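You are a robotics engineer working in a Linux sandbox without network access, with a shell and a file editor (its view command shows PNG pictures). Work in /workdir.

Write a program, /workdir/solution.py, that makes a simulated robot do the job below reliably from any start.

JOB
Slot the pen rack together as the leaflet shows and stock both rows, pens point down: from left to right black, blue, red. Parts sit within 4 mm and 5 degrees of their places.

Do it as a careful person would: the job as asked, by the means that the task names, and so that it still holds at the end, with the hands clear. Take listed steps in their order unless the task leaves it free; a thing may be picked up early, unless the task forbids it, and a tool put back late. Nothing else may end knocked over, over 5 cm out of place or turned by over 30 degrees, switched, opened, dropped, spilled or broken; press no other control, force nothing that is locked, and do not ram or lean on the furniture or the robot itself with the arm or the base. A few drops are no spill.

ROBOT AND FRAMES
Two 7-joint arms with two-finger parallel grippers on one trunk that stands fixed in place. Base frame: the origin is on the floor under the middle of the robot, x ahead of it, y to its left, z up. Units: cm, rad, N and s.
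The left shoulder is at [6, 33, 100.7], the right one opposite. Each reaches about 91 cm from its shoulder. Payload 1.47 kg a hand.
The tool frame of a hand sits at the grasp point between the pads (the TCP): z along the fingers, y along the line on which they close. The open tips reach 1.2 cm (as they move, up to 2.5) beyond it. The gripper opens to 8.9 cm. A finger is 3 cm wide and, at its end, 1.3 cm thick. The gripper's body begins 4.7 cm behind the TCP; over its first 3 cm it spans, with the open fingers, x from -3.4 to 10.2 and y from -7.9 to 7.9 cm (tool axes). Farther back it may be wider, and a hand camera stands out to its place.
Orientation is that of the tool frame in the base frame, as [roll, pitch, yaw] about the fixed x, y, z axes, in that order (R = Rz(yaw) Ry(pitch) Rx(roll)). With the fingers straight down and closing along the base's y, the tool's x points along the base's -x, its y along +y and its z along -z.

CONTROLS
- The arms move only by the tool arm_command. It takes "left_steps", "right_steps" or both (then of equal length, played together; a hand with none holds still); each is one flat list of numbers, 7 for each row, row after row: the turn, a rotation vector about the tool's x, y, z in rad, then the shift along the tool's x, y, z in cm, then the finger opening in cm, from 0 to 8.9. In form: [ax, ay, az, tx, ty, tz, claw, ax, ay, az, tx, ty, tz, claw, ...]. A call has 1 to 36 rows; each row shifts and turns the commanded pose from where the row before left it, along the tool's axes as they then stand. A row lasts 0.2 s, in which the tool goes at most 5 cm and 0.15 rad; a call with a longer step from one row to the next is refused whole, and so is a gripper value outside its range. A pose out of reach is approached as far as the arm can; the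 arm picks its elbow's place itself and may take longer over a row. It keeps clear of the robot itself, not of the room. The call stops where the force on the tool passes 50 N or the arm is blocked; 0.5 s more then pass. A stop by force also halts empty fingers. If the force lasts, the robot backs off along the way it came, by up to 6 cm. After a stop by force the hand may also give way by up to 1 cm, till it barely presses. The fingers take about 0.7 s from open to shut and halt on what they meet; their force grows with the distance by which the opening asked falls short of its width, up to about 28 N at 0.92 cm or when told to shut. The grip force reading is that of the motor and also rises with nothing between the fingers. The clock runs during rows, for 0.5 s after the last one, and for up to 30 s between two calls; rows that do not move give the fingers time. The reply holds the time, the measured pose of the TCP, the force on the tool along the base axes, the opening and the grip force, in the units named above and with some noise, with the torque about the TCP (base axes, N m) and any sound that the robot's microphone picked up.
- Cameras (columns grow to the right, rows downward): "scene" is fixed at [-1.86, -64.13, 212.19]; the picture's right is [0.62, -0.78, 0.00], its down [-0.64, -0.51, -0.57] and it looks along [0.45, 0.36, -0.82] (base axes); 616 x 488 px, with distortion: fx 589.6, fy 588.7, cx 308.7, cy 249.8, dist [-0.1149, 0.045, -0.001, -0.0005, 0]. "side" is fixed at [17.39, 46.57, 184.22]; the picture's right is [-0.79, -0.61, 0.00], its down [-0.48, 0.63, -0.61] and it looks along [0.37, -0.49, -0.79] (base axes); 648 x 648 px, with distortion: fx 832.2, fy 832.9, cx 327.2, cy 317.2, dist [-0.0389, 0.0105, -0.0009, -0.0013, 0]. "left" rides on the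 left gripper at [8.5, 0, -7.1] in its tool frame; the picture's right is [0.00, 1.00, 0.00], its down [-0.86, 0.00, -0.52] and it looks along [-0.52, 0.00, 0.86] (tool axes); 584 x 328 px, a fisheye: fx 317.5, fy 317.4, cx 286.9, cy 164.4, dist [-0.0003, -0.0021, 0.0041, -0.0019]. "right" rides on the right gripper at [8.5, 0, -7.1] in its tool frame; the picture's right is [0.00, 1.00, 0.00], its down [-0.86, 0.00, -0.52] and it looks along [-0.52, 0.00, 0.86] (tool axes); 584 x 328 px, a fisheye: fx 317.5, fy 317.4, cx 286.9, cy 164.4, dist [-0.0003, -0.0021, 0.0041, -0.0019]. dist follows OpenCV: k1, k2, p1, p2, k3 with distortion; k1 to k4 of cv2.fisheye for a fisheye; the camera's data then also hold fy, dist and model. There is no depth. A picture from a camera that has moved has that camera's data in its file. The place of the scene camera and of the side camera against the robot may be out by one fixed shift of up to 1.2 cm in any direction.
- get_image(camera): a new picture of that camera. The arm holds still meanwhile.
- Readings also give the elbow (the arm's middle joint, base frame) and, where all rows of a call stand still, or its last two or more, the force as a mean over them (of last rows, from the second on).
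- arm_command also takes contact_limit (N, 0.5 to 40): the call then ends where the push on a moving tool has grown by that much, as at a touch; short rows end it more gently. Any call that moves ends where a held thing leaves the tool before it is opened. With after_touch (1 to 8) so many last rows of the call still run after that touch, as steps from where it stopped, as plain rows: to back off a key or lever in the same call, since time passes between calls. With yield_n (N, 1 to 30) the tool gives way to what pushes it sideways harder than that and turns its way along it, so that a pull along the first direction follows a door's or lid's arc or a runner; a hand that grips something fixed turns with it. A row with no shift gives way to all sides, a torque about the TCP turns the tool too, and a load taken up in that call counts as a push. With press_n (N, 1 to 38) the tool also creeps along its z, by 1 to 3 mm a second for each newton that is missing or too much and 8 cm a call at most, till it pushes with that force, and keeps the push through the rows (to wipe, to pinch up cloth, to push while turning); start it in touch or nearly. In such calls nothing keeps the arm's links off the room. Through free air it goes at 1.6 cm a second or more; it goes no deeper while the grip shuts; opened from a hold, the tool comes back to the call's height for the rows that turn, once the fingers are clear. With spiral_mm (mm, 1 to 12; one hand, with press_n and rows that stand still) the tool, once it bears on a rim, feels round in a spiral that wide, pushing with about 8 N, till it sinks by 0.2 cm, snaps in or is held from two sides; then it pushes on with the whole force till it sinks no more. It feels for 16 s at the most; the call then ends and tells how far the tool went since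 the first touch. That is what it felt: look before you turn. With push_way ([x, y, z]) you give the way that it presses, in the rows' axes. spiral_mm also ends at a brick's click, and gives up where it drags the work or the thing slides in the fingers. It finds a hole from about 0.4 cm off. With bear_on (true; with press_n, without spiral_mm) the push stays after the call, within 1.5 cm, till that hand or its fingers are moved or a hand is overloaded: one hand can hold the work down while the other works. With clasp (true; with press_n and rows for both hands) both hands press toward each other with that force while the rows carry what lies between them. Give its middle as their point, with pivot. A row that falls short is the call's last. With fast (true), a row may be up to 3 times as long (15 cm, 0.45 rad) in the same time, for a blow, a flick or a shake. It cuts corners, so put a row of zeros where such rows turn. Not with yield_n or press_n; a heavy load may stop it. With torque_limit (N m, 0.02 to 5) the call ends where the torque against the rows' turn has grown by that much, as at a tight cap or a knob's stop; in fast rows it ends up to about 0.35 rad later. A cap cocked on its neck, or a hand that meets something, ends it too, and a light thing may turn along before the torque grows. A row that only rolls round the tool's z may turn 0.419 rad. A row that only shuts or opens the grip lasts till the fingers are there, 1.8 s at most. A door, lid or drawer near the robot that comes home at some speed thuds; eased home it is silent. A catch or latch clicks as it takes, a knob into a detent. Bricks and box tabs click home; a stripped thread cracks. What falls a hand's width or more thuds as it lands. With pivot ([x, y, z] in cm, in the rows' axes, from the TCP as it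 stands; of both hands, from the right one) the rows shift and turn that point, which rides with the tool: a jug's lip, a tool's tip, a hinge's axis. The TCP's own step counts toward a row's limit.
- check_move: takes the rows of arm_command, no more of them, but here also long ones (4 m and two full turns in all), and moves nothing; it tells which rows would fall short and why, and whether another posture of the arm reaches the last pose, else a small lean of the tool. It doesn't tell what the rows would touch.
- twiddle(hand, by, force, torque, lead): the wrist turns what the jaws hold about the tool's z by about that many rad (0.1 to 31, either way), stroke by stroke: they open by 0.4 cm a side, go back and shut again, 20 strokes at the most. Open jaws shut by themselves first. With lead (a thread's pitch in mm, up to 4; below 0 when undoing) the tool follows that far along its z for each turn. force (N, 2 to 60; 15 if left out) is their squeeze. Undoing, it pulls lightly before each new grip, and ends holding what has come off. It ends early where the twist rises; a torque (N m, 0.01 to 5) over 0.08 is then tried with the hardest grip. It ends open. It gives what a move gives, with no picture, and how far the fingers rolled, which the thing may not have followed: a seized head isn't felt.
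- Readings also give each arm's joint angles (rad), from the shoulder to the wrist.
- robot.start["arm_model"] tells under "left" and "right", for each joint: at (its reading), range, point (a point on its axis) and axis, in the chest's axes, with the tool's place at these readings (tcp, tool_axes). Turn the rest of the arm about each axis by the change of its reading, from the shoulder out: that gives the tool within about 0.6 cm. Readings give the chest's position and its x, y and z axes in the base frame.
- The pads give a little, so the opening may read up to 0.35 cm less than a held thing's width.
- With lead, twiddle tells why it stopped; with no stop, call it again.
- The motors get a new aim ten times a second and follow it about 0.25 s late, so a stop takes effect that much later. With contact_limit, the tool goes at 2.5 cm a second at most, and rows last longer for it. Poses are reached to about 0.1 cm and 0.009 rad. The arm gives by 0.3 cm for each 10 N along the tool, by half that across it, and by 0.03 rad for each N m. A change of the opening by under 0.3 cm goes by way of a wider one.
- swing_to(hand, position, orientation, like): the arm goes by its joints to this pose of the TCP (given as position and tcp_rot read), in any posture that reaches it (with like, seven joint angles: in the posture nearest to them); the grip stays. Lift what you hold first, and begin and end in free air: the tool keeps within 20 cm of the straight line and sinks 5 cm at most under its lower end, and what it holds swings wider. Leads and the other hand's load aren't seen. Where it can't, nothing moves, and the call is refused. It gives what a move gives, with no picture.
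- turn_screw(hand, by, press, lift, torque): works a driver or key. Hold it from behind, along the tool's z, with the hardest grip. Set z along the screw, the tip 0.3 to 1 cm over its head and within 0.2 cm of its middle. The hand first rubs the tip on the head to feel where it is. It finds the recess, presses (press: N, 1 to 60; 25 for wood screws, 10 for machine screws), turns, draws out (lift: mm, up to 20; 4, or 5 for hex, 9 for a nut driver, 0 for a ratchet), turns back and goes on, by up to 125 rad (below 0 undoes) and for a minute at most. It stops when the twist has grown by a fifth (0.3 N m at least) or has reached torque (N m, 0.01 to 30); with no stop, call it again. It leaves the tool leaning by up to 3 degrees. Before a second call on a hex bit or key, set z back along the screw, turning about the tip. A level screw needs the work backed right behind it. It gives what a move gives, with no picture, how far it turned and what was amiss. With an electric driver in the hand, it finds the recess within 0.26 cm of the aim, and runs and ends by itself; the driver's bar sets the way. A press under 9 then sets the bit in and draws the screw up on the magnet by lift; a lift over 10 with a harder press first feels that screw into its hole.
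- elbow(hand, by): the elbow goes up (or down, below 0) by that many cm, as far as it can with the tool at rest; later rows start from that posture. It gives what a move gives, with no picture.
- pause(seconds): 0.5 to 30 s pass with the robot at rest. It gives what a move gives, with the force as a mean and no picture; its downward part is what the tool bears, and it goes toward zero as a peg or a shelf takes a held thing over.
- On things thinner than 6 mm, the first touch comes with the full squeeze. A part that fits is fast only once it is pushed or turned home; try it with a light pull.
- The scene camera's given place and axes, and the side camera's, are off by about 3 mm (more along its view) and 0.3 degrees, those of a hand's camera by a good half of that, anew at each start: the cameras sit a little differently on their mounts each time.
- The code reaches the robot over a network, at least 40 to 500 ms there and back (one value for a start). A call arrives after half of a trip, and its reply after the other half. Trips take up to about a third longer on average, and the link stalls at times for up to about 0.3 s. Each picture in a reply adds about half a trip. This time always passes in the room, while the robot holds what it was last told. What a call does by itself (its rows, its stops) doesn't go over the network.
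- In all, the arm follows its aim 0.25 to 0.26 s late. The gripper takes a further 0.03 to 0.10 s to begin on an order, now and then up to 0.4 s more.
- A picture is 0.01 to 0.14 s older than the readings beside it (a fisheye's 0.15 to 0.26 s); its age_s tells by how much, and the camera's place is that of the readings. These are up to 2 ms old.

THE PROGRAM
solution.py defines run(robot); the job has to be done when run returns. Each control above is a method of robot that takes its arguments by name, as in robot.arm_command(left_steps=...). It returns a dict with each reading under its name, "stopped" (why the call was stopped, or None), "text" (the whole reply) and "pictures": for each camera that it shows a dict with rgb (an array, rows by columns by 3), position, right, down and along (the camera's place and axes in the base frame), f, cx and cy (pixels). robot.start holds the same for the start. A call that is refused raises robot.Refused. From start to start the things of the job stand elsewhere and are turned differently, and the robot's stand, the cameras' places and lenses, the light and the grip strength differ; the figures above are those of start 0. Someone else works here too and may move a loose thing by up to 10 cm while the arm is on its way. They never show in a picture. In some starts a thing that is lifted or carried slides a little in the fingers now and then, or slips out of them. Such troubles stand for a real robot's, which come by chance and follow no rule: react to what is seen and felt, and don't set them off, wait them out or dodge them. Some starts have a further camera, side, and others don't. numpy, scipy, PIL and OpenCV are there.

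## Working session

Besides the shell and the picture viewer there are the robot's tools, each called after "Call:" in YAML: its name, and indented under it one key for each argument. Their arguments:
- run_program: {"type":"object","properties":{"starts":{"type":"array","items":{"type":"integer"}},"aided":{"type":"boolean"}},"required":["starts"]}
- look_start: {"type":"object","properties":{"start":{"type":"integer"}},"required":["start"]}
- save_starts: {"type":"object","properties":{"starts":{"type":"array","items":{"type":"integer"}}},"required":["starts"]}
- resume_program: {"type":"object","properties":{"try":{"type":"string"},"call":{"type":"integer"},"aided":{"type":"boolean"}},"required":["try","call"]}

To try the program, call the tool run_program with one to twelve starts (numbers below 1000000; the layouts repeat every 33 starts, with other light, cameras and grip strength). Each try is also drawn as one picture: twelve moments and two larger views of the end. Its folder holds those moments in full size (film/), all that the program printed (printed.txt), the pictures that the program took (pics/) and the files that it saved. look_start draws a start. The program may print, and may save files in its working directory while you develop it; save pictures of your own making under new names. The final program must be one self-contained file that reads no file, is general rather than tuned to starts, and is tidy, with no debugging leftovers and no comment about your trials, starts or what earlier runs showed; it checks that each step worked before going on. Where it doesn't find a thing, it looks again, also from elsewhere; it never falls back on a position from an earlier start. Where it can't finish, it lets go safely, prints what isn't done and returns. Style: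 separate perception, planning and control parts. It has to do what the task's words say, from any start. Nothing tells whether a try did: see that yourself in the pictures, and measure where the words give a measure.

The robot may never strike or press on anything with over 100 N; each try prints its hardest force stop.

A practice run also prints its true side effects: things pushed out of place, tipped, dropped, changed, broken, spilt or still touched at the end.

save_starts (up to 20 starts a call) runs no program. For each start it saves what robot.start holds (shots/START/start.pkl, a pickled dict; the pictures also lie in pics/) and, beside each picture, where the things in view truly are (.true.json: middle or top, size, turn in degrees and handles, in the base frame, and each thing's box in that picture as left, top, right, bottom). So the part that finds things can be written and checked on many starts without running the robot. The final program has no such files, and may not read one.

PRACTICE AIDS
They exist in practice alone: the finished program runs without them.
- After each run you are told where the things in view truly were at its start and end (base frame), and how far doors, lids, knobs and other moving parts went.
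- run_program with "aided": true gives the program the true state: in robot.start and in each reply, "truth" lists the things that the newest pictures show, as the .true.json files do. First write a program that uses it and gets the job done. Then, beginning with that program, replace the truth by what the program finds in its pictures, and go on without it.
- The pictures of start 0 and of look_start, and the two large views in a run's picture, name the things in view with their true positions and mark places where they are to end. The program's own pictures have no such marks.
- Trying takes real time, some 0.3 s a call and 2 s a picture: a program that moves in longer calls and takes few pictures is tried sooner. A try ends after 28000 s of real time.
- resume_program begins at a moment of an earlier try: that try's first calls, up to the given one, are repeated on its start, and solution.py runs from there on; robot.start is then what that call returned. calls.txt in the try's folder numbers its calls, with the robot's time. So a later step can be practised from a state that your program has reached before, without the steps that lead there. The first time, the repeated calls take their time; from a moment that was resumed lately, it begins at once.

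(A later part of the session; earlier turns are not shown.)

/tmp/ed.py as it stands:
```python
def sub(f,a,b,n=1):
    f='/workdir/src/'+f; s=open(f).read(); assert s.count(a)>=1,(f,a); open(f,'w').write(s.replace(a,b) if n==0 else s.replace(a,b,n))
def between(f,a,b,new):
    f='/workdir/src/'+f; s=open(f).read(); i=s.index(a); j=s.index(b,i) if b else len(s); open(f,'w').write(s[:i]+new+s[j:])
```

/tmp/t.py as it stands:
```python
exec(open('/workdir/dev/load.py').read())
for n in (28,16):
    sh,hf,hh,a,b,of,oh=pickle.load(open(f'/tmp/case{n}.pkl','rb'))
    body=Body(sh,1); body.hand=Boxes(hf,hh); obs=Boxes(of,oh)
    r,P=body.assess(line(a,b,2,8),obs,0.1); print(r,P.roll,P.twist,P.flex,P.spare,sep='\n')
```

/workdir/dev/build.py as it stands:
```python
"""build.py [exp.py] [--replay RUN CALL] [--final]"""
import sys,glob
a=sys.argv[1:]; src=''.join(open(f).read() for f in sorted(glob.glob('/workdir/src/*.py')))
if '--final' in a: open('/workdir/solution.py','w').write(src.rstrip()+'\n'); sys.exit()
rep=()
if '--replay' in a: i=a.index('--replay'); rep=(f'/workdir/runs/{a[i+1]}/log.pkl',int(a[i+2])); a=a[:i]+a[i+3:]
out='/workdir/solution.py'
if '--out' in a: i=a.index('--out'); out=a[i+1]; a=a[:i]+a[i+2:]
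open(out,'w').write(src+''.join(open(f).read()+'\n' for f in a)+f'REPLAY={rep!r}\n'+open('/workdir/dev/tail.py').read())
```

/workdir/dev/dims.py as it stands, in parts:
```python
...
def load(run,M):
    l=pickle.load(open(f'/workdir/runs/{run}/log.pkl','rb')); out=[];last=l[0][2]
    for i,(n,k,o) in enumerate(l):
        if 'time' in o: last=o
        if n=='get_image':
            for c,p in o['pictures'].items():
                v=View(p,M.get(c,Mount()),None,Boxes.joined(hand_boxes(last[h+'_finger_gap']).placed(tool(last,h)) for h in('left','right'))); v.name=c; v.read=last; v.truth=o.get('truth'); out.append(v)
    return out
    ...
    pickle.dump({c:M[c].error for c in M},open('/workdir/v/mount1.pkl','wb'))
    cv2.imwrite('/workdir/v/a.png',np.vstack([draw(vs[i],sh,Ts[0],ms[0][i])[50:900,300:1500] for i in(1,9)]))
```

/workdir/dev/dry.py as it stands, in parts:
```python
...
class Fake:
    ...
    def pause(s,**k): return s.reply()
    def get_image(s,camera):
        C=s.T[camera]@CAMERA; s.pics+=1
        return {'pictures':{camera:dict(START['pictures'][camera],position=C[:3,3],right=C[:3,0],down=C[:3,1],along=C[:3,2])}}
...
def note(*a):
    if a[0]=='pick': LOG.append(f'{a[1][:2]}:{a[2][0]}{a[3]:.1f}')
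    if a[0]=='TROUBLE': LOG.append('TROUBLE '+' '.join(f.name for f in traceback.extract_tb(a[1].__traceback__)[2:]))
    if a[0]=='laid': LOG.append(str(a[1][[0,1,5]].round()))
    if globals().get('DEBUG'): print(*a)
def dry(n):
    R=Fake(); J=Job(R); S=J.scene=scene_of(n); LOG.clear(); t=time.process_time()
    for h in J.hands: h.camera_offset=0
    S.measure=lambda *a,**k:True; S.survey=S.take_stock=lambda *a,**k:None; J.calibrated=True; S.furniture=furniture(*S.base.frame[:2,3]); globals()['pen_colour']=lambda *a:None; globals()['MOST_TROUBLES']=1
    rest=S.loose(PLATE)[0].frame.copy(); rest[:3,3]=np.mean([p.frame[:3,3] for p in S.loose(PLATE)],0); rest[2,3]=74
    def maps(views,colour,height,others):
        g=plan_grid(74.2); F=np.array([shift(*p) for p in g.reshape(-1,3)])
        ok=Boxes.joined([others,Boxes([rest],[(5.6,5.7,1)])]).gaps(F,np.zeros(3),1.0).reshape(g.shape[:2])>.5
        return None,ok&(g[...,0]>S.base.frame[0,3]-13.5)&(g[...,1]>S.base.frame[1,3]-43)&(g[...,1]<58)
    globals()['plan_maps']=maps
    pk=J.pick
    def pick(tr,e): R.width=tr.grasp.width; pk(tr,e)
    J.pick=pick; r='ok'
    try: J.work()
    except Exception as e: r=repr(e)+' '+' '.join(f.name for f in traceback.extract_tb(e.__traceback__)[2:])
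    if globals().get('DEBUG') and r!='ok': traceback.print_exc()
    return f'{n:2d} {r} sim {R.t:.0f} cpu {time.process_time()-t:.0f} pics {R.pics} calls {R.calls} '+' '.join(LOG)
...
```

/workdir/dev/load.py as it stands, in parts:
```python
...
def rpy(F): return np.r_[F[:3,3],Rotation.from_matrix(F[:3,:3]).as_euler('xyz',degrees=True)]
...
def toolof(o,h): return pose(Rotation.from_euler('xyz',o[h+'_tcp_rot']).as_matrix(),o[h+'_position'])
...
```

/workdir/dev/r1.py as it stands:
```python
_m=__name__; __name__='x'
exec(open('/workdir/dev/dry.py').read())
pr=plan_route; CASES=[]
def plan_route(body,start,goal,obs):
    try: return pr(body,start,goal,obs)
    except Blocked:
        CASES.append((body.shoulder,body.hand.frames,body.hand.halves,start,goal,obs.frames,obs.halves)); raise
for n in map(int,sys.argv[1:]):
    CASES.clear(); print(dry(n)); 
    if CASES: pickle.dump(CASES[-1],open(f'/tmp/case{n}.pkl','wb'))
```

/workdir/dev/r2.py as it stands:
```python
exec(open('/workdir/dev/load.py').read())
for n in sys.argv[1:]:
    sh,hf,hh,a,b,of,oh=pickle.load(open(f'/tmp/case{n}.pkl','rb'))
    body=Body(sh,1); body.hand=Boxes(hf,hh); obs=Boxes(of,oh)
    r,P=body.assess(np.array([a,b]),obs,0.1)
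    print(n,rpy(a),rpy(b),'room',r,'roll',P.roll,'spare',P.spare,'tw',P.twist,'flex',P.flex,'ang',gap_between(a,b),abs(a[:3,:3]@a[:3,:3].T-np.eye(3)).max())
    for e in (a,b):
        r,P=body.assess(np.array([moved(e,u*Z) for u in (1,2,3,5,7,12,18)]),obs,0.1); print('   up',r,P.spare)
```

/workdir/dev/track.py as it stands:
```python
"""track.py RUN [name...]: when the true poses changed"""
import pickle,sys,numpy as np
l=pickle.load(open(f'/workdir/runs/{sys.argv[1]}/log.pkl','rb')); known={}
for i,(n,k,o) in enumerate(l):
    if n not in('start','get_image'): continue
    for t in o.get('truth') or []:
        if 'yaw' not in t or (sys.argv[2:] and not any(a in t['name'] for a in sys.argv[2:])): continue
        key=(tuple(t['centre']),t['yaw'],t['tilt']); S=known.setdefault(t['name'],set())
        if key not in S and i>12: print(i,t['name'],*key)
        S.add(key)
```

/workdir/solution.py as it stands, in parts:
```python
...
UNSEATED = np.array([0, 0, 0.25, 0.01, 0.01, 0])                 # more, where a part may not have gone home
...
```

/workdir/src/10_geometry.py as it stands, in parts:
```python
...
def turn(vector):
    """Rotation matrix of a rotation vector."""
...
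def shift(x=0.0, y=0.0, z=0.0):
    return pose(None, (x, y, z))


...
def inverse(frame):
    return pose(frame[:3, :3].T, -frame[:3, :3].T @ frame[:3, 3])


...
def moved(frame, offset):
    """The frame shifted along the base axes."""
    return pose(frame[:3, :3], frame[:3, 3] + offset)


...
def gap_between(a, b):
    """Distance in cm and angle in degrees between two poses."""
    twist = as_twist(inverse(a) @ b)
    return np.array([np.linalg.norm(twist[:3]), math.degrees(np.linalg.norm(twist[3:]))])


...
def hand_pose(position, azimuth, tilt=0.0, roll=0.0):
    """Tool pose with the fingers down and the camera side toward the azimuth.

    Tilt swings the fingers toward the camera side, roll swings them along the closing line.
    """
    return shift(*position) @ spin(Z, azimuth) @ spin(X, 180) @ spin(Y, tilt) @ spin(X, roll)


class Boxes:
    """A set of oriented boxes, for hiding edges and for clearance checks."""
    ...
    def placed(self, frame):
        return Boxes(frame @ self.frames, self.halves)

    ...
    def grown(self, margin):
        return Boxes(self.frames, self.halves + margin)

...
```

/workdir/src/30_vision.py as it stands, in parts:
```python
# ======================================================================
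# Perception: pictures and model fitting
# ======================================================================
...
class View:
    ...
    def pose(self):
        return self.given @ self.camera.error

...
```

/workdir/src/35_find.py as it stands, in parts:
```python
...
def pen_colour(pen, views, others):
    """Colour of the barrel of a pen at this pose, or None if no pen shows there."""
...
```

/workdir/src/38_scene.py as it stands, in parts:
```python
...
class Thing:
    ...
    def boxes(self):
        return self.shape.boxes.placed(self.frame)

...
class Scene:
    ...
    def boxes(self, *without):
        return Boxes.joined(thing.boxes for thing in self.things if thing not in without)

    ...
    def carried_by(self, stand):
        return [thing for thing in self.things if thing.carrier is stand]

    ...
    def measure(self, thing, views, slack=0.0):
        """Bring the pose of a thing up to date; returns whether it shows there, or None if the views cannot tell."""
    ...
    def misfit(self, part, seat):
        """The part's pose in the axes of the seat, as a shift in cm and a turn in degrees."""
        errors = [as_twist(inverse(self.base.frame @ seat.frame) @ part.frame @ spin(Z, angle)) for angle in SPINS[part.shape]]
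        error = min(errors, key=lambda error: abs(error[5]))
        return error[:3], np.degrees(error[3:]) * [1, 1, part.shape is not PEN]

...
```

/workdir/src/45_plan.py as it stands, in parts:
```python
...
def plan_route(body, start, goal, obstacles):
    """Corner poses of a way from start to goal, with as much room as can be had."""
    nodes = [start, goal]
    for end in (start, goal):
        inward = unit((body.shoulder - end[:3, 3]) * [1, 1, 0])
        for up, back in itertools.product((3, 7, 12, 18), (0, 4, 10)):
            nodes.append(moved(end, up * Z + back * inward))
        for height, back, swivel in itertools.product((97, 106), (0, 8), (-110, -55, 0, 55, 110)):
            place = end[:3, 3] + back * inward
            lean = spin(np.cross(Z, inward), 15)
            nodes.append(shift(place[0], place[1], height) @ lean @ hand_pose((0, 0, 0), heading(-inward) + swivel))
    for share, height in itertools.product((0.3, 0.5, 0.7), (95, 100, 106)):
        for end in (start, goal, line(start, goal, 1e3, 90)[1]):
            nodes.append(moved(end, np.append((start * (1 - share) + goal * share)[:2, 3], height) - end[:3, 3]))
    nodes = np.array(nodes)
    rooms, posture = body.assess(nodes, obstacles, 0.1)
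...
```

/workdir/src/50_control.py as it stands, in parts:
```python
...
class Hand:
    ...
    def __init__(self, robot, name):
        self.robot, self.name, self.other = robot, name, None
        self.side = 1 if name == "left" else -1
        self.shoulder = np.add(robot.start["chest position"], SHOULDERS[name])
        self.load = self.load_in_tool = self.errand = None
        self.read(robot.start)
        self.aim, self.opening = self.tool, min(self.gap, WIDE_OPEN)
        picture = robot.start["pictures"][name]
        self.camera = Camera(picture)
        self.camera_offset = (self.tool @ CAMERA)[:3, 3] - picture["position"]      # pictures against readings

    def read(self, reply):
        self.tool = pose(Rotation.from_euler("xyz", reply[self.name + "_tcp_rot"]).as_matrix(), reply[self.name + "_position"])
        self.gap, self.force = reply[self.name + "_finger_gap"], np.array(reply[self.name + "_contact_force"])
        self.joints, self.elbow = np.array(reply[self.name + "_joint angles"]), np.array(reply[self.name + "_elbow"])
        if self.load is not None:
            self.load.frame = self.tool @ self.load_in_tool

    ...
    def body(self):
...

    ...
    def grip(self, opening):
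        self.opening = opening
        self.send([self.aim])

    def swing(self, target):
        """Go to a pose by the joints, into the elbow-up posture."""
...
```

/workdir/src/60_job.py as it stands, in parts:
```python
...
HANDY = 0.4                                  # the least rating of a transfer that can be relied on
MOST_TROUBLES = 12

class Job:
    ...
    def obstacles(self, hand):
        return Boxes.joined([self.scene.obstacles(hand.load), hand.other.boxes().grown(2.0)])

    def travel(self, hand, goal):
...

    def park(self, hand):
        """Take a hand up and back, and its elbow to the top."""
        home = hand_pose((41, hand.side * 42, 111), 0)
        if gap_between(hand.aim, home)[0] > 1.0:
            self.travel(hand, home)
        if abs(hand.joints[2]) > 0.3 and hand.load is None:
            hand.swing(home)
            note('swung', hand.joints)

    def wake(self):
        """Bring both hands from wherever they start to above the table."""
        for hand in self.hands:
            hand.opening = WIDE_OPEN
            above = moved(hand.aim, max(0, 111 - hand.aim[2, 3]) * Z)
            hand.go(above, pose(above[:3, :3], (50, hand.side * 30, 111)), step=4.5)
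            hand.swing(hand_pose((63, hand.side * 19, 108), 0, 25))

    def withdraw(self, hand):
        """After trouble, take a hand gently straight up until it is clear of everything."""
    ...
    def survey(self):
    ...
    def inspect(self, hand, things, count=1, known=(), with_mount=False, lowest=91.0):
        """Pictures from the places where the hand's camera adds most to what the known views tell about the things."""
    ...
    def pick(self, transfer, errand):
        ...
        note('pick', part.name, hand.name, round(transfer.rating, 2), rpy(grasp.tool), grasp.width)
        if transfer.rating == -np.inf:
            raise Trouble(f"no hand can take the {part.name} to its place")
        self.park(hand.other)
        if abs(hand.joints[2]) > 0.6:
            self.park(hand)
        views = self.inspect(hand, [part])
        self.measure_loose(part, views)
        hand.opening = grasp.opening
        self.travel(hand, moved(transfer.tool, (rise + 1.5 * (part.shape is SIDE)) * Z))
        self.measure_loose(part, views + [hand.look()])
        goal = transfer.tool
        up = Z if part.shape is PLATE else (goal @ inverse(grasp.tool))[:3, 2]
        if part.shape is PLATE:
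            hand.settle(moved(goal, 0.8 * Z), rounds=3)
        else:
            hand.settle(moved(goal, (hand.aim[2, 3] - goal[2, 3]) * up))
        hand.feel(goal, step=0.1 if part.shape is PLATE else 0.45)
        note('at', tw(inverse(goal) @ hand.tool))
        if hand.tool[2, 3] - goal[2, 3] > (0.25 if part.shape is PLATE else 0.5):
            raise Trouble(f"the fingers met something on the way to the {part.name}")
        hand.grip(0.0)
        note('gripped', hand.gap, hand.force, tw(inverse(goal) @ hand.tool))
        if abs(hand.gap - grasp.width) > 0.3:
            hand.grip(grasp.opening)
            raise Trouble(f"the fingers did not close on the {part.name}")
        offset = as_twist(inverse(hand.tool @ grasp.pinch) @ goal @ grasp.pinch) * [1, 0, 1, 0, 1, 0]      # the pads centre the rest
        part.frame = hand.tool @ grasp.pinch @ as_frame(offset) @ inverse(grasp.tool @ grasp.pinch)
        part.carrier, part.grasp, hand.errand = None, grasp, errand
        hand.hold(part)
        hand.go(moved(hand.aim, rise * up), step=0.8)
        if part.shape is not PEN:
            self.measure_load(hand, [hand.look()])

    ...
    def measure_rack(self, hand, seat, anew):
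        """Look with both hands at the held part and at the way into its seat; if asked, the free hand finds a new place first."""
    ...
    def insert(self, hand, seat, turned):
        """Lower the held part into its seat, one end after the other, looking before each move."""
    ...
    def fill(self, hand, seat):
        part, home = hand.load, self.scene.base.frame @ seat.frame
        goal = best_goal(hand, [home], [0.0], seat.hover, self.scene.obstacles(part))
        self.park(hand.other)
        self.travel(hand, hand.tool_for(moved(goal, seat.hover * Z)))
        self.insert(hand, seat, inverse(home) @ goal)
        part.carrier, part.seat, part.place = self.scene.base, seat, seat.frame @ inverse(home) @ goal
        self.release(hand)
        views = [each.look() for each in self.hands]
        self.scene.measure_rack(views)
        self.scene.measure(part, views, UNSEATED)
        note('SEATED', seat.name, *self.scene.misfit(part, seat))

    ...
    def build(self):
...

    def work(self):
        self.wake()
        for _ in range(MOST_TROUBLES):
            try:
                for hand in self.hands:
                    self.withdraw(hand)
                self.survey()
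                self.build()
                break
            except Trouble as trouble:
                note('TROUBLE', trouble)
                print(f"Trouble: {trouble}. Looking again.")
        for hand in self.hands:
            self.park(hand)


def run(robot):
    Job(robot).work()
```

```bash
cd /workdir && python3 - <<'E'
exec(open('/tmp/ed.py').read())
sub('60_job.py','''        hand.opening = grasp.opening
        self.travel(hand, moved(transfer''','''        hand.grip(grasp.opening)
        self.travel(hand, moved(transfer''')
between('60_job.py','    def work(self):','def run(robot)','''    def audit(self):
        """Look the rack over from both sides."""
        parts, views = self.scene.carried_by(self.scene.base), []
        for hand in self.hands:
            self.park(hand.other)
            views += self.inspect(hand, parts, 2, views)
        self.scene.measure_rack(views)
        for part in parts:
            seen = self.scene.measure(part, views, UNSEATED)
            note('AUDIT', part.seat.name, seen, *self.scene.misfit(part, part.seat), part.colour and pen_colour(part.frame, views, self.scene.boxes(part)))

    def work(self):
        self.wake()
        for _ in range(MOST_TROUBLES):
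            try:
                for hand in self.hands:
                    self.withdraw(hand)
                self.survey()
                self.build()
                self.audit()
                break
            except Trouble as trouble:
                note('TROUBLE', trouble)
                print(f"Trouble: {trouble}. Looking again.")
        for hand in self.hands:
            self.park(hand)


''')
sub('60_job.py','MOST_TROUBLES = 12','MOST_TROUBLES = 4')
E
sed -i 's/S.measure=lambda \*a,\*\*k:True;/S.measure=lambda *a,**k:True; S.measure_rack=lambda *a:None;/' dev/dry.py
OMP_NUM_THREADS=1 python3 dev/dry.py 28 7 && python3 dev/build.py
```

```text
28 Blocked('there is no free way for the arm') park travel plan_route sim 542 cpu 51 pics 123 calls 217 si:l1.3 si:l0.5 ho:l1.2 ho:r0.7 he:l1.6 pe:l1.5 pe:l1.1 pe:l1.2 pe:r1.6 pe:r1.3 pe:r1.3 TROUBLE fetch pick pick park travel plan_route
 7 ok sim 620 cpu 45 pics 137 calls 244 si:l0.8 si:l0.4 ho:r1.0 ho:r0.9 he:l0.9 pe:r1.3 pe:r1.0 pe:r1.2 pe:r1.3 pe:r1.2 pe:r1.3
Trouble: there is no free way for the arm. Looking again.
```

```bash
cd /workdir && OMP_NUM_THREADS=1 python3 dev/r1.py 28 >/dev/null && python3 dev/r2.py 28; sed -i 's/for n in (28,16)/for n in (28,)/' /tmp/t.py; python3 /tmp/t.py
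```

```text
28 [ 60.86  24.39  91.46 113.06  -4.81  -7.98] [ 41.  42. 111. 180.   0.   0.] room [0.08 4.  ] roll [-0.84 -0.25] spare [11.68 19.74] tw [-1.05 -0.  ] flex [1.57 1.52] ang [32.96 67.84] 2.220446049250313e-16
   up [-0.84 -1.43 -2.32 -3.68 -3.34 -5.1  -3.46] [11.65 11.6  11.53 11.35 11.1  10.22  8.69]
   up [4. 4. 4. 4. 4. 4. 4.] [18.96 18.17 17.38 15.76 14.12  9.91  4.7 ]
[ 0.08 -1.08 -1.18  0.07  0.68  1.46  2.75  4.    4.    4.    4.    4.    4.    4.    4.    4.    4.    4.  ]
[-0.84 -0.81 -0.78 -0.75 -0.71 -0.67 -0.63 -0.59 -0.55 -0.51 -0.47 -0.43 -0.4  -0.36 -0.33 -0.3  -0.28 -0.25]
[-1.05 -1.   -0.94 -0.89 -0.83 -0.77 -0.71 -0.65 -0.59 -0.53 -0.46 -0.4  -0.33 -0.26 -0.2  -0.13 -0.07 -0.  ]
[1.57 1.53 1.5  1.48 1.45 1.44 1.43 1.42 1.41 1.41 1.42 1.43 1.44 1.45 1.46 1.48 1.5  1.52]
[11.68 12.84 13.9  14.86 15.72 16.48 17.15 17.72 18.21 18.6  18.92 19.17 19.36 19.49 19.59 19.66 19.7  19.74]
```

```bash
cd /workdir && python3 - <<'E'
exec(open('/tmp/ed.py').read())
sub('45_plan.py','''        for height, back, swivel in''','''        for way, far in itertools.product((-end[:3, 2], inward, np.sign(body.shoulder[1]) * Y), (5, 12)):
            nodes.append(moved(end, far * way))
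        for height, back, swivel in''')
sub('60_job.py','''hand.other.boxes().grown(2.0)])''','''hand.other.boxes().grown(2.0), hand.other.reserved])''')
sub('50_control.py','''        self.load = self.load_in_tool = self.errand = None
''','''        self.load = self.load_in_tool = self.errand = None
        self.reserved = Boxes()              # room that the arm is about to need
''')
sub('60_job.py','''        self.insert(hand, seat, inverse(home) @ goal)
''','''        hand.reserved = hand.boxes(1.0).placed(shift(0, 0, -seat.hover))
        try:
            self.insert(hand, seat, inverse(home) @ goal)
        finally:
            hand.reserved = Boxes()
''')
between('60_job.py','    def park(self, hand):','    def wake(self):','''    def park(self, hand, yielding=True):
        """Take a hand up and back, and its elbow to the top; if the other arm is in the way, that goes first."""
        home = hand_pose((41, hand.side * 42, 111), 0)
        try:
            if gap_between(hand.aim, home)[0] > 1.0:
                self.travel(hand, home)
        except Blocked:
            if not yielding:
                raise
            self.park(hand.other, False)
            self.travel(hand, home)
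        if abs(hand.joints[2]) > 0.3 and hand.load is None:
            hand.swing(home)
            note('swung', hand.joints)

''')
E
OMP_NUM_THREADS=1 python3 dev/dry.py 28 16 && python3 dev/build.py
(OMP_NUM_THREADS=1 nohup python3 dev/dry.py > /tmp/dry_all.txt 2>&1 &)
```

```text
28 ok sim 638 cpu 61 pics 137 calls 245 si:l1.3 si:l0.5 ho:l1.2 ho:r0.7 he:l1.6 pe:l1.5 pe:l1.1 pe:l1.2 pe:r1.6 pe:r1.3 pe:r1.3
16 ok sim 655 cpu 66 pics 142 calls 258 ho:l1.2 [ 69.  31. -80.] si:l0.8 si:l0.5 ho:l1.2 ho:r1.2 he:l0.8 pe:r1.6 pe:r1.1 pe:r1.0 pe:r1.5 pe:r1.3 pe:r1.2
```

Call:
run_program:
  starts: [3,8,9,12,14,15]
  aided: true

```text
start 3: the program ran to its end; ended at 1078 s after 585 calls; force stops 0; side effects: none; picture: runs/020_start3/film.png
truly, at the start (base frame, cm): side panel middle [59.8, 19.1, 80.8], turned -8.0 degrees; hole plate middle [75.3, -7.1, 75.4], turned -83.0 degrees; side panel middle [64.2, 18.5, 80.8], turned 172.0 degrees; hole plate middle [81.5, -6.3, 75.4], turned -83.0 degrees; header panel middle [69.0, 17.8, 80.8], turned -98.0 degrees; click pen middle [63.4, -22.2, 81.7], turned -70.0 degrees; click pen middle [64.9, -26.0, 81.7], turned 0.0 degrees; click pen middle [66.2, -29.8, 81.7], turned 70.0 degrees; click pen middle [67.8, -20.3, 81.7], turned 140.0 degrees; click pen middle [69.2, -24.4, 81.7], turned -150.0 degrees; click pen middle [70.7, -28.4, 81.7], turned -80.0 degrees; arm sleeve pack middle [33.0, 65.0, 98.1], turned -6.0 degrees; arm sleeve pack middle [17.0, 65.0, 98.1], turned -1.0 degrees; date bag middle [31.0, 65.6, 65.4], turned 3.0 degrees; arm sleeve pack middle [1.0, 65.0, 98.1], turned 4.0 degrees
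truly, at the end (base frame, cm): side panel middle [60.9, -9.6, 80.8], turned -90.0 degrees; hole plate middle [62.6, -3.1, 83.6], turned -90.0 degrees; side panel middle [60.9, 3.6, 80.8], turned -90.0 degrees; hole plate middle [57.0, -3.0, 80.2], turned -90.0 degrees; header panel middle [65.9, -3.0, 89.0], turned -90.0 degrees; click pen middle [62.4, -6.4, 85.5], turned -30.0 degrees; click pen middle [57.3, 0.3, 82.1], turned -50.0 degrees; click pen middle [62.2, -2.8, 85.5], turned 161.0 degrees; click pen middle [57.4, -3.3, 82.1], turned 75.0 degrees; click pen middle [57.4, -6.4, 82.1], turned -33.0 degrees; click pen middle [62.2, 0.3, 85.5], turned 153.0 degrees; arm sleeve pack middle [33.0, 65.0, 98.1], turned -6.0 degrees; arm sleeve pack middle [17.0, 65.0, 98.1], turned -1.0 degrees
Trouble: the base is not where it was. Looking again.
Trouble: the left arm fell short of its goal. Looking again.
Trouble: there is no free way for the arm. Looking again.

start 8: the program ran to its end; ended at 901 s after 470 calls; force stops 0; side effects: click pen black on the floor; picture: runs/020_start8/film.png
truly, at the start (base frame, cm): side panel middle [67.4, 24.8, 80.8], turned -7.0 degrees; hole plate middle [76.4, -5.9, 75.4], turned -87.0 degrees; side panel middle [71.8, 24.2, 80.8], turned 173.0 degrees; hole plate middle [82.6, -5.5, 75.4], turned -87.0 degrees; header panel middle [76.7, 23.6, 80.8], turned -97.0 degrees; click pen middle [65.2, -18.4, 81.7], turned -94.0 degrees; click pen middle [65.1, -22.5, 81.7], turned -24.0 degrees; click pen middle [64.7, -26.5, 81.7], turned 46.0 degrees; click pen middle [70.0, -18.5, 81.7], turned 116.0 degrees; click pen middle [69.6, -22.8, 81.7], turned -174.0 degrees; click pen middle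 [69.4, -27.1, 81.7], turned -104.0 degrees; arm sleeve pack middle [33.0, 70.0, 98.1], turned -6.0 degrees; arm sleeve pack middle [17.0, 70.0, 98.1], turned -1.0 degrees; date bag middle [31.0, 70.6, 65.4], turned 3.0 degrees
truly, at the end (base frame, cm): side panel middle [60.9, -4.6, 80.8], turned -90.0 degrees; hole plate middle [62.6, 2.0, 83.6], turned -90.0 degrees; side panel middle [61.0, 8.6, 80.8], turned -90.0 degrees; hole plate middle [57.0, 2.0, 80.2], turned -90.0 degrees; header panel middle [66.0, 2.0, 89.0], turned -90.0 degrees; click pen middle [65.2, -18.3, 81.7], turned -95.0 degrees; click pen middle [9.3, -64.7, 0.5], turned -154.0 degrees; click pen middle [62.4, 2.0, 85.5], turned -13.0 degrees; click pen middle [56.7, 2.1, 82.1], turned 106.0 degrees; click pen middle [62.7, -1.5, 85.5], turned 69.0 degrees; click pen middle [62.5, 5.7, 85.5], turned 155.0 degrees; arm sleeve pack middle [33.0, 70.0, 98.1], turned -6.0 degrees; arm sleeve pack middle [17.0, 70.0, 98.1], turned -1.0 degrees
Trouble: the pen has left the right hand. Looking again.
Trouble: the left arm fell short of its goal. Looking again.
Trouble: no part for the black pen of the front row is to be seen. Looking again.
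Trouble: no part for the black pen of the front row is to be seen. Looking again.

start 9: the program ran to its end; ended at 805 s after 518 calls; force stops 0; side effects: none; picture: runs/020_start9/film.png
truly, at the start (base frame, cm): side panel middle [54.9, 39.2, 80.8], turned 6.0 degrees; hole plate middle [76.9, 22.3, 75.4], turned -102.0 degrees; side panel middle [59.4, 39.8, 80.8], turned -174.0 degrees; hole plate middle [83.0, 21.0, 75.4], turned -102.0 degrees; header panel middle [64.2, 40.3, 80.8], turned -84.0 degrees; click pen middle [67.1, -5.4, 81.7], turned -123.0 degrees; click pen middle [65.0, -8.9, 81.7], turned -53.0 degrees; click pen middle [62.8, -12.3, 81.7], turned 17.0 degrees; click pen middle [71.2, -7.7, 81.7], turned 87.0 degrees; click pen middle [68.8, -11.4, 81.7], turned 157.0 degrees; click pen middle [66.6, -15.0, 81.7], turned -133.0 degrees; panel holder middle [59.4, 39.8, 75.0], turned -84.0 degrees; pen rack base middle [61.0, 12.0, 76.7], turned -90.0 degrees
truly, at the end (base frame, cm): side panel middle [61.0, 5.4, 80.8], turned -90.0 degrees; hole plate middle [62.7, 11.9, 83.6], turned -90.0 degrees; side panel middle [60.9, 18.6, 80.8], turned -90.0 degrees; hole plate middle [57.0, 11.9, 80.2], turned -90.0 degrees; header panel middle [66.0, 12.0, 89.0], turned -90.0 degrees; click pen middle [62.3, 8.2, 85.5], turned -152.0 degrees; click pen middle [63.0, 15.6, 85.5], turned 26.0 degrees; click pen middle [57.4, 12.3, 82.1], turned 48.0 degrees; click pen middle [63.0, 12.3, 85.5], turned 37.0 degrees; click pen middle [56.6, 8.0, 82.1], turned -154.0 degrees; click pen middle [56.8, 15.4, 82.1], turned 157.0 degrees; panel holder middle [59.4, 39.8, 75.0], turned -84.0 degrees; arm sleeve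 pack middle [33.0, 80.0, 98.1], turned -6.0 degrees

start 12: the program ran to its end; ended at 807 s after 498 calls; force stops 0; side effects: none; picture: runs/020_start12/film.png
truly, at the start (base frame, cm): side panel middle [57.7, 28.8, 80.8], turned 27.0 degrees; hole plate middle [72.6, 7.3, 75.4], turned -89.0 degrees; side panel middle [61.7, 30.8, 80.8], turned -153.0 degrees; hole plate middle [78.8, 7.5, 75.4], turned -89.0 degrees; header panel middle [66.0, 33.0, 80.8], turned -63.0 degrees; click pen middle [59.8, -15.6, 81.7], turned -64.0 degrees; click pen middle [61.7, -19.2, 81.7], turned 6.0 degrees; click pen middle [63.5, -22.9, 81.7], turned 76.0 degrees; click pen middle [63.9, -13.3, 81.7], turned 146.0 degrees; click pen middle [65.8, -17.2, 81.7], turned -144.0 degrees; click pen middle [67.8, -21.0, 81.7], turned -74.0 degrees; panel holder middle [61.7, 30.8, 75.0], turned -63.0 degrees; pen rack base middle [61.0, 7.0, 76.7], turned -90.0 degrees
truly, at the end (base frame, cm): side panel middle [61.0, 0.4, 80.8], turned -90.0 degrees; hole plate middle [62.7, 7.0, 83.6], turned -90.0 degrees; side panel middle [60.9, 13.6, 80.8], turned -90.0 degrees; hole plate middle [57.0, 7.0, 80.2], turned -89.0 degrees; header panel middle [66.0, 7.0, 89.0], turned -90.0 degrees; click pen middle [62.5, 3.1, 85.5], turned -24.0 degrees; click pen middle [57.3, 10.9, 82.1], turned 40.0 degrees; click pen middle [62.3, 7.4, 85.5], turned 148.0 degrees; click pen middle [56.6, 6.6, 82.1], turned -135.0 degrees; click pen middle [56.7, 3.3, 82.1], turned 115.0 degrees; click pen middle [62.2, 10.4, 85.5], turned 163.0 degrees; arm sleeve pack middle [33.0, 75.0, 98.1], turned -6.0 degrees; panel holder middle [61.7, 30.8, 75.0],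 turned -63.0 degrees

start 14: the program ran to its end; ended at 188 s after 102 calls; force stops 0; side effects: rack cheek on the floor; picture: runs/020_start14/film.png
truly, at the start (base frame, cm): side panel middle [54.4, 22.4, 80.8], turned 0.0 degrees; hole plate middle [74.8, 7.5, 75.4], turned -98.0 degrees; side panel middle [58.9, 22.4, 80.8], turned -180.0 degrees; hole plate middle [81.0, 6.6, 75.4], turned -98.0 degrees; header panel middle [63.7, 22.4, 80.8], turned -90.0 degrees; click pen middle [63.2, -17.8, 81.7], turned -55.0 degrees; click pen middle [65.7, -21.1, 81.7], turned 15.0 degrees; click pen middle [68.0, -24.5, 81.7], turned 85.0 degrees; click pen middle [67.0, -14.9, 81.7], turned 155.0 degrees; click pen middle [69.4, -18.5, 81.7], turned -135.0 degrees; click pen middle [71.9, -22.0, 81.7], turned -65.0 degrees; panel holder middle [58.9, 22.4, 75.0], turned -90.0 degrees; pen rack base middle [61.0, 2.0, 76.7], turned -90.0 degrees
truly, at the end (base frame, cm): side panel middle [31.1, 4.4, 0.2], turned -174.0 degrees; hole plate middle [74.8, 7.5, 75.4], turned -98.0 degrees; side panel middle [62.4, 22.4, 80.8], turned -170.0 degrees; hole plate middle [81.0, 6.6, 75.4], turned -98.0 degrees; header panel middle [66.9, 23.2, 80.8], turned -80.0 degrees; click pen middle [63.2, -17.8, 81.7], turned -55.0 degrees; click pen middle [65.7, -21.1, 81.7], turned 15.0 degrees; click pen middle [68.0, -24.5, 81.7], turned 85.0 degrees; click pen middle [67.0, -14.9, 81.7], turned 155.0 degrees; click pen middle [69.4, -18.5, 81.7], turned -135.0 degrees; click pen middle [71.9, -22.0, 81.7], turned -65.0 degrees; arm sleeve pack middle [33.0, 70.0, 98.1], turned -6.0 degrees; arm sleeve pack middle [17.0, 70.0, 98.1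], turned -1.0 degrees
Trouble: the side panel is not where it was. Looking again.
Trouble: the left arm fell short of its goal. Looking again.
Trouble: the side panel has left the left hand. Looking again.
Trouble: the left arm fell short of its goal. Looking again.

start 15: the program ran to its end; ended at 927 s after 546 calls; force stops 0; side effects: none; picture: runs/020_start15/film.png
truly, at the start (base frame, cm): side panel middle [57.8, 22.2, 80.8], turned 27.0 degrees; hole plate middle [74.2, -0.2, 75.4], turned -93.0 degrees; side panel middle [61.9, 24.3, 80.8], turned -153.0 degrees; hole plate middle [80.4, -0.5, 75.4], turned -93.0 degrees; header panel middle [66.2, 26.5, 80.8], turned -63.0 degrees; click pen middle [60.3, -18.6, 81.7], turned -78.0 degrees; click pen middle [61.3, -22.6, 81.7], turned -8.0 degrees; click pen middle [62.2, -26.6, 81.7], turned 62.0 degrees; click pen middle [64.9, -17.3, 81.7], turned 132.0 degrees; click pen middle [65.8, -21.6, 81.7], turned -158.0 degrees; click pen middle [66.8, -25.8, 81.7], turned -88.0 degrees; arm sleeve pack middle [33.0, 70.0, 98.1], turned -6.0 degrees; arm sleeve pack middle [17.0, 70.0, 98.1], turned -1.0 degrees; arm sleeve pack middle [1.0, 70.0, 98.1], turned 4.0 degrees; date bag middle [31.0, 70.6, 65.4], turned 3.0 degrees
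truly, at the end (base frame, cm): side panel middle [61.0, -4.6, 80.8], turned -90.0 degrees; hole plate middle [62.7, 2.1, 83.6], turned -90.0 degrees; side panel middle [61.0, 8.6, 80.8], turned -90.0 degrees; hole plate middle [57.1, 2.0, 80.2], turned -90.0 degrees; header panel middle [66.0, 2.0, 89.0], turned -90.0 degrees; click pen middle [62.5, -1.9, 85.5], turned -29.0 degrees; click pen middle [56.9, 5.4, 82.1], turned 40.0 degrees; click pen middle [63.1, 2.4, 85.5], turned -14.0 degrees; click pen middle [56.8, 2.4, 82.1], turned 76.0 degrees; click pen middle [57.3, -1.2, 82.1], turned 113.0 degrees; click pen middle [62.3, 6.0, 85.5], turned 157.0 degrees; arm sleeve pack middle [33.0, 70.0, 98.1], turned -6.0 degrees; arm sleeve pack middle [17.0, 70.0, 98.1], turned -1.0 degrees
Trouble: the left arm fell short of its goal. Looking again.
```

```bash
cd /workdir; cat /tmp/dry_all.txt | grep -c " ok "; grep "TROUBLE\|Blocked" /tmp/dry_all.txt | cut -c1-200; cat > dev/drop.py <<'E'
"""drop.py RUN...: details of lost loads"""
exec(open('/workdir/dev/load.py').read())
for r in sys.argv[1:]:
    l=pickle.load(open(f'/workdir/runs/{r}/log.pkl','rb')); ngrip=0
    for i,(n,k,o) in enumerate(l):
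        if n=='arm_command':
            h='left' if 'left_steps' in k else 'right'; R=np.reshape(k[h+'_steps'],(-1,7))
            if len(R)==1 and R[0,6]==0 and o[h+'_finger_gap']>.3: ngrip+=1; g=i
            if 'left the tool' in str(o.get('stopped')):
                print(r,'grip no',ngrip)
                for j in range(g,i+1):
                    n2,k2,o2=l[j]
                    if n2=='arm_command' and h+'_steps' in k2: print('  ',j,len(k2[h+'_steps'])//7,o2['time'],rpy(toolof(o2,h)),o2[h+'_finger_gap'],o2[h+'_finger_force'],(o2['stopped'] or '')[:20],[x for x in o2['text'].split('\n') if 'sound' in x or 'heard' in x])
                    if n2=='arm_command' and h+'_steps' in k2 and j<i: T=toolof(o2,h)
                for q,row in enumerate(R[:int(o['stopped'].split()[3])+1]): T=T@pose(turn(row[:3]),row[3:6]); print('      row',q+1,rpy(T))
                print('   next',[(j,[x for x in l[j][2].get('text','').split('\n') if 'sound' in x or 'heard' in x]) for j in range(i+1,i+3)])
E
python3 dev/drop.py 019_start1 020_start8 020_start14
```

```text
29
 9 Blocked('there is no free way for the arm') park travel plan_route sim 618 cpu 48 pics 135 calls 241 si:l1.4 si:l0.5 ho:l1.3 ho:l1.3 he:l1.7 pe:r1.4 pe:r1.1 pe:r1.0 pe:r1.5 pe:r1.3 pe:l1.3 TROUBLE 
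20 Blocked('there is no free way for the arm') park travel plan_route sim 597 cpu 48 pics 135 calls 239 si:l1.3 si:l0.5 ho:l1.3 ho:l1.0 he:l1.6 pe:r1.4 pe:r1.2 pe:r1.2 pe:r1.6 pe:r1.2 pe:r1.3 TROUBLE 
21 ok sim 97 cpu 13 pics 16 calls 38 ho:r0.6 [ 65. -36.  60.] si:l0.9 TROUBLE fill travel plan_route
22 Blocked('there is no free way for the arm') park travel plan_route sim 677 cpu 63 pics 147 calls 274 ho:l1.0 [64. 51. 80.] ho:l1.2 [ 85.  41. -20.] si:l0.9 si:l0.5 ho:l1.1 ho:l1.1 he:l1.2 pe:l1.4 p
31 Blocked('there is no free way for the arm') park travel plan_route sim 615 cpu 52 pics 135 calls 242 si:l1.3 si:l0.5 ho:r1.3 ho:l0.8 he:l1.2 pe:r1.6 pe:r1.1 pe:l1.1 pe:r1.5 pe:r1.3 pe:r1.2 TROUBLE 
019_start1 grip no 2
   119 1 216.5 [ 61.52  23.49  86.09 179.91   0.   -90.41] 0.53 26.6  []
   120 7 218.8 [ 61.74  23.36  89.7  179.91   0.   -90.41] 0.53 26.9  []
   123 17 221.8 [ 62.49  17.62  93.75 179.91  -0.17 -56.49] 0.0 22.8 stopped in row 7 (le []
      row 1 [ 61.91  22.3   90.46 179.93  -0.07 -83.98]
      row 2 [ 62.07  21.25  91.21 179.94  -0.14 -77.54]
      row 3 [ 62.24  20.19  91.97 179.94  -0.21 -71.1 ]
      row 4 [ 62.4   19.13  92.73 179.94  -0.28 -64.67]
      row 5 [ 62.57  18.07  93.49 179.93  -0.35 -58.23]
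      row 6 [ 62.73  17.02  94.24 179.91  -0.42 -51.8 ]
      row 7 [ 62.9   15.96  95.   179.88  -0.48 -45.36]
      row 8 [ 62.9   15.96  95.   179.88  -0.48 -45.36]
   next [(124, []), (125, [])]
020_start8 grip no 10
   407 1 719.5 [  64.76  -22.56   87.92 -179.98   -9.97   55.81] 1.35 27.9  []
   408 10 722.3 [  64.84  -22.56   93.99 -179.91   -9.97   55.81] 1.35 28.0  []
   410 22 727.2 [  49.33   -1.88   97.95 -179.91  -10.31   59.87] 0.0 22.5 stopped in row 15 (r ['heard: thud, thud, thud']
      row 1 [  62.86  -22.92   95.48 -179.91   -9.97   55.81]
      row 2 [  60.89  -23.27   96.97 -179.91   -9.97   55.81]
      row 3 [  60.89  -23.27   96.97 -179.91   -9.97   55.81]
      row 4 [  59.79  -21.22   97.07 -179.93  -10.     56.22]
      row 5 [  58.69  -19.16   97.17 -179.95  -10.03   56.62]
      row 6 [  57.58  -17.11   97.26 -179.97  -10.06   57.03]
      row 7 [  56.48  -15.06   97.36 -179.99  -10.09   57.44]
      row 8 [ 55.38 -13.    97.46 179.99 -10.11  57.85]
      row 9 [ 54.28 -10.95  97.56 179.97 -10.14  58.26]
      row 10 [ 53.18  -8.9   97.65 179.95 -10.17  58.67]
      row 11 [ 52.07  -6.84  97.75 179.93 -10.2   59.08]
      row 12 [ 50.97  -4.79  97.85 179.91 -10.23  59.49]
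      row 13 [ 49.87  -2.73  97.95 179.89 -10.25  59.9 ]
      row 14 [ 48.77  -0.68  98.04 179.86 -10.28  60.31]
      row 15 [ 48.77  -0.68  98.04 179.86 -10.28  60.31]
      row 16 [ 50.36   0.53  97.45 179.86 -10.28  60.31]
   next [(411, []), (412, [])]
020_start14 grip no 1
   68 1 120.1 [ 54.25  22.77  83.77 179.91   0.    90.01] 0.46 26.4  []
   69 7 122.1 [ 54.32  22.72  87.36 179.91   0.    90.01] 0.46 26.4  []
   72 20 128.2 [  61.23    8.8    86.39 -179.39   -0.63    0.4 ] 0.94 27.8  []
   77 12 136.5 [  61.16    8.51   89.66 -179.68   -0.52    0.4 ] 0.52 26.4  []
   79 14 140.0 [  62.04   19.37  112.12 -179.91  -24.98    0.11] 0.52 27.1  []
   82 8 142.3 [  68.14   31.62  111.3  -179.62  -48.19  -25.38] 0.48 27.0  []
   93 19 173.3 [ 61.48   8.31  87.61 179.62  -1.38   0.23] 0.51 26.7  []
   94 7 175.3 [ 61.31   8.63  88.28 179.79  -0.63   0.4 ] 0.49 26.5  []
   96 13 177.8 [  61.74   15.85  105.35 -179.68  -17.82    0.4 ] 0.0 22.8 stopped in row 10 (l ['heard: thud']
      row 1 [ 61.34   9.54  90.41 179.82  -2.78   0.38]
      row 2 [ 61.37  10.44  92.54 179.85  -4.93   0.36]
      row 3 [ 61.4   11.35  94.67 179.89  -7.07   0.34]
      row 4 [ 61.43  12.26  96.8  179.92  -9.22   0.31]
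      row 5 [ 61.45  13.17  98.92 179.95 -11.37   0.29]
      row 6 [ 61.48  14.07 101.05 179.99 -13.52   0.26]
      row 7 [  61.51   14.98  103.18 -179.98  -15.66    0.23]
      row 8 [  61.54   15.89  105.31 -179.94  -17.81    0.2 ]
      row 9 [  61.57   16.79  107.44 -179.9   -19.96    0.17]
      row 10 [  61.6    17.7   109.57 -179.86  -22.11    0.13]
      row 11 [  61.63   18.61  111.7  -179.81  -24.25    0.1 ]
   next [(97, []), (98, ['heard: thud'])]
```

```bash
cd /workdir && grep -v "trim" runs/020_start14/notes.txt | sed -n '/pick side/,$p' | cut -c1-200 | head -50; python3 dev/track.py 020_start14
```

```text
[56 100s] pick side panel left 1.1 [  0.4   0.    9.3 180.    0.    0. ] 0.5
[58 106s] r travel 1 [ 41.05 -41.7  110.9  179.91   0.     0.  ] q [-0.43 -0.39  0.14  2.01  0.05  1.51 -0.3 ]
[60 108s] l travel 1 [  54.23   22.29   93.2  -160.08   -9.91   -0.52] q [-0.19  0.12  0.58  2.06 -0.53  1.02  0.7 ]
[61 108s] measure panel holder [58.86 22.35 73.99 -0.01  0.    0.28] d [-0.01  0.06 -0.   -0.01 -0.01  0.  ] 298 402 0.73
[61 108s] measure side panel [54.31 22.39 74.53  0.18  0.08 90.45] d [-0.04  0.12 -0.16  0.12  0.06  0.27] 115 146 0.76
[64 114s] l travel 2 [  54.53   22.94   88.77 -179.79    0.11   90.47] q [-0.27  0.2   0.5   2.06 -0.12  0.91  1.87]
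[65 114s] measure panel holder [58.87 22.34 73.99 -0.02  0.    0.21] d [ 0.02 -0.    0.   -0.01  0.   -0.07] 409 742 0.55
[65 114s] measure side panel [54.37 22.33 74.62  0.03  0.04 90.18] d [-0.06 -0.05  0.09 -0.15 -0.05 -0.19] 209 252 0.81
[67 119s] l arm_c {'contact_limit': 3.0} [54.19 22.73 83.73] F [ 0.6 -0.3  0.4] gap 2.33 
[67 119s] at [-0.   -0.19  0.19 -0.12  0.04  0.17]
[68 120s] gripped 0.46 [0.1 0.2 0. ] [ 0.04 -0.13  0.15 -0.12  0.04  0.17]
[70 122s] measure side panel [54.36 22.26 78.28 -0.2   0.46 89.68] d [-0.02 -0.03  0.07 -0.1   0.42 -0.33] 76 89 0.81
[72 128s] l travel 2 [  61.23    8.8    86.39 -179.39   -0.63    0.4 ] q [-0.06  0.63  0.61  1.59 -0.41  1.05  0.68]
[75 133s] r travel 1 [  57.78   -3.44   87.7  -179.16   42.8  -103.48] q [-0.14  0.4   0.58  2.05  0.95  0.47  1.36]
[76 133s] measure base [60.93  1.95 74.   -0.09  0.05  0.04] d [-0.02 -0.01 -0.02 -0.09  0.08 -0.  ] 454 528 0.85
[76 133s] measure side panel [61.36  8.83 77.84  0.33 -0.87 -1.01] d [ 0.51 -0.04  0.5  -0.18 -0.7  -1.08] 52 209 0.24
[76 133s] TROUBLE the side panel is not where it was
[77 136s] l arm_c {'contact_limit': 8.0} [61.16  8.51 89.66] F [ 0.3  0.2 -1.5] gap 0.52 
[79 140s] l travel 2 [  62.04   19.37  112.12 -179.91  -24.98    0.11] q [-0.35  0.01  0.63  1.74 -0.15  0.98  0.34]
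[82 142s] l travel 1 [  68.14   31.62  111.3  -179.62  -48.19  -25.38] q [-0.44  0.01  0.4   1.94  0.73  0.53 -0.99]
[85 147s] r travel 2 [  64.06  -20.07  108.73 -179.79  -24.98   -0.11] q [-0.14  0.08  0.41  1.76 -0.18  0.89  0.35]
[88 149s] r travel 1 [  68.32  -30.36  109.48 -179.91  -47.9    24.81] q [-0.3   0.03  0.29  1.96  0.74  0.48 -0.99]
[89 149s] stand base (array([60.96,  1.91, 74.11, -0.1 ,  0.02,  0.06]), array([224, 286, 224, 253]), array([241, 302, 263, 276]), np.float64(0.91))
[89 149s] stand panel holder (array([61.79, 22.17, 74.  , -0.03,  0.39, 10.26]), array([57, 53,  1, 18, 38,  1, 99, 31, 41, 74, 46, 24]), array([105,  83,  41,  43,  60,  47, 112,  41,  82,  87,  53, 
[89 149s] stand pen block (array([ 67.57, -19.81,  74.12,   0.17,   0.03,  34.92]), array([56,  0, 40, 52, 58, 53, 66, 58, 15, 51, 62, 44, 62, 68, 74, 12,  7,  5, 14,  8, 10, 18,  3, 18, 12, 36, 45, 1
[89 149s] plate [74.82  7.4  75.54 -0.1  -0.04 -7.82] [206 189 193 146] [207 190 203 155] 0.97
[89 149s] plate [80.93  6.56 75.5  -0.1  -0.05 -7.86] [156 140 188 191] [160 144 192 203] 0.96
[89 149s] plate [ 83.5  -50.3   75.45  -0.     0.     1.  ] [ 9 10 35 30] [ 16  40 145 105] 0.27
[89 149s] plate [45.39 -4.97 74.25 -0.    0.   -3.88] [23 30 19 11] [ 74 127 104  24] 0.25
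[89 149s] plate [ 84.01 -53.45  74.25  -0.     0.     0.47] [ 0  0 12 50] [  0  40 145 108] 0.21
[89 149s] plate [ 87.54 -51.09  74.25  -0.    -0.    14.91] [ 4  6 36 20] [ 13  40 192 141] 0.17
[89 149s] plate [ 83.59 -57.11  75.45  -0.01   0.     0.14] [ 0  0  3 43] [  0  40 145 124] 0.15
[89 149s] plate [ 88.09 -54.98  75.45   0.    -0.     8.02] [ 0  0 32  8] [  0  39 145 145] 0.12
[91 169s] r travel 1 [  41.07  -41.98  110.95 -179.91   -0.11   -0.11] q [-0.55 -0.39  0.23  2.01  0.09  1.52 -0.34]
[93 173s] TROUBLE the left arm fell short of its goal
[94 175s] l arm_c {'contact_limit': 8.0} [61.31  8.63 88.28] F [ 0.6 -0.8 -0.6] gap 0.49 
[96 178s] l arm_c {} [ 61.74  15.85 105.35] F [-1.4  1.1  2.4] gap 0.0 heard: thud | stopped in row 10 (left hand): the held thing left the tool; the commanded pose is now the measured one
[96 178s] TROUBLE the side panel has left the left hand
[98 184s] l arm_c {'contact_limit': 8.0} [ 61.71  15.61 112.05] F [0.  0.1 0.2] gap 0.38 heard: thud
[100 186s] TROUBLE the left arm fell short of its goal
[102 188s] l travel 1 [  40.6    42.39  111.12 -179.91    0.      0.29] q [-0.33 -0.39  0.05  2.01  0.02  1.52 -0.28]
[102 188s] cpu 49
33 arm sleeve pack (33.0, 70.0, 98.1) -6.0 0
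70 side panel (54.3, 22.3, 84.4) 0.0 0
73 side panel (60.4, 10.2, 82.4) -88.0 44
73 side panel (62.4, 22.4, 80.8) -170.0 7
73 header panel (66.9, 23.2, 80.8) -80.0 7
73 panel holder (61.8, 22.3, 75.0) -80.0 0
76 side panel (60.4, 10.3, 82.4) -88.0 44
80 side panel (63.2, 19.5, 107.5) -89.0 2
80 pen rack base (60.9, 2.0, 76.7) -90.0 0
83 side panel (70.7, 30.4, 107.3) -115.0 22
```

```bash
cd /workdir && cat > dev/pics.py <<'E'
"""pics.py RUN CALL...: the pictures of these calls (or the next ones) on one sheet v/a.png"""
import pickle,cv2,numpy as np,sys
l=pickle.load(open(f'/workdir/runs/{sys.argv[1]}/log.pkl','rb')); ims=[]
for c in map(int,sys.argv[2:]):
    while l[c][0]!='get_image': c+=1
    im=np.ascontiguousarray(list(l[c][2]['pictures'].values())[0]['rgb'][...,::-1]); im=cv2.resize(im,(584,328)); cv2.putText(im,f'{c} {l[c][1]["camera"]}',(4,16),0,.55,(0,255,255),2); ims.append(im)
n=3 if len(ims)>4 else 2
ims+=[0*ims[0]]*(-len(ims)%n)
cv2.imwrite('/workdir/v/a.png',np.vstack([np.hstack(ims[i:i+n]) for i in range(0,len(ims),n)]))
E
python3 dev/pics.py 020_start14 62 65 70 73 74 80
```

```text
(no output)
```

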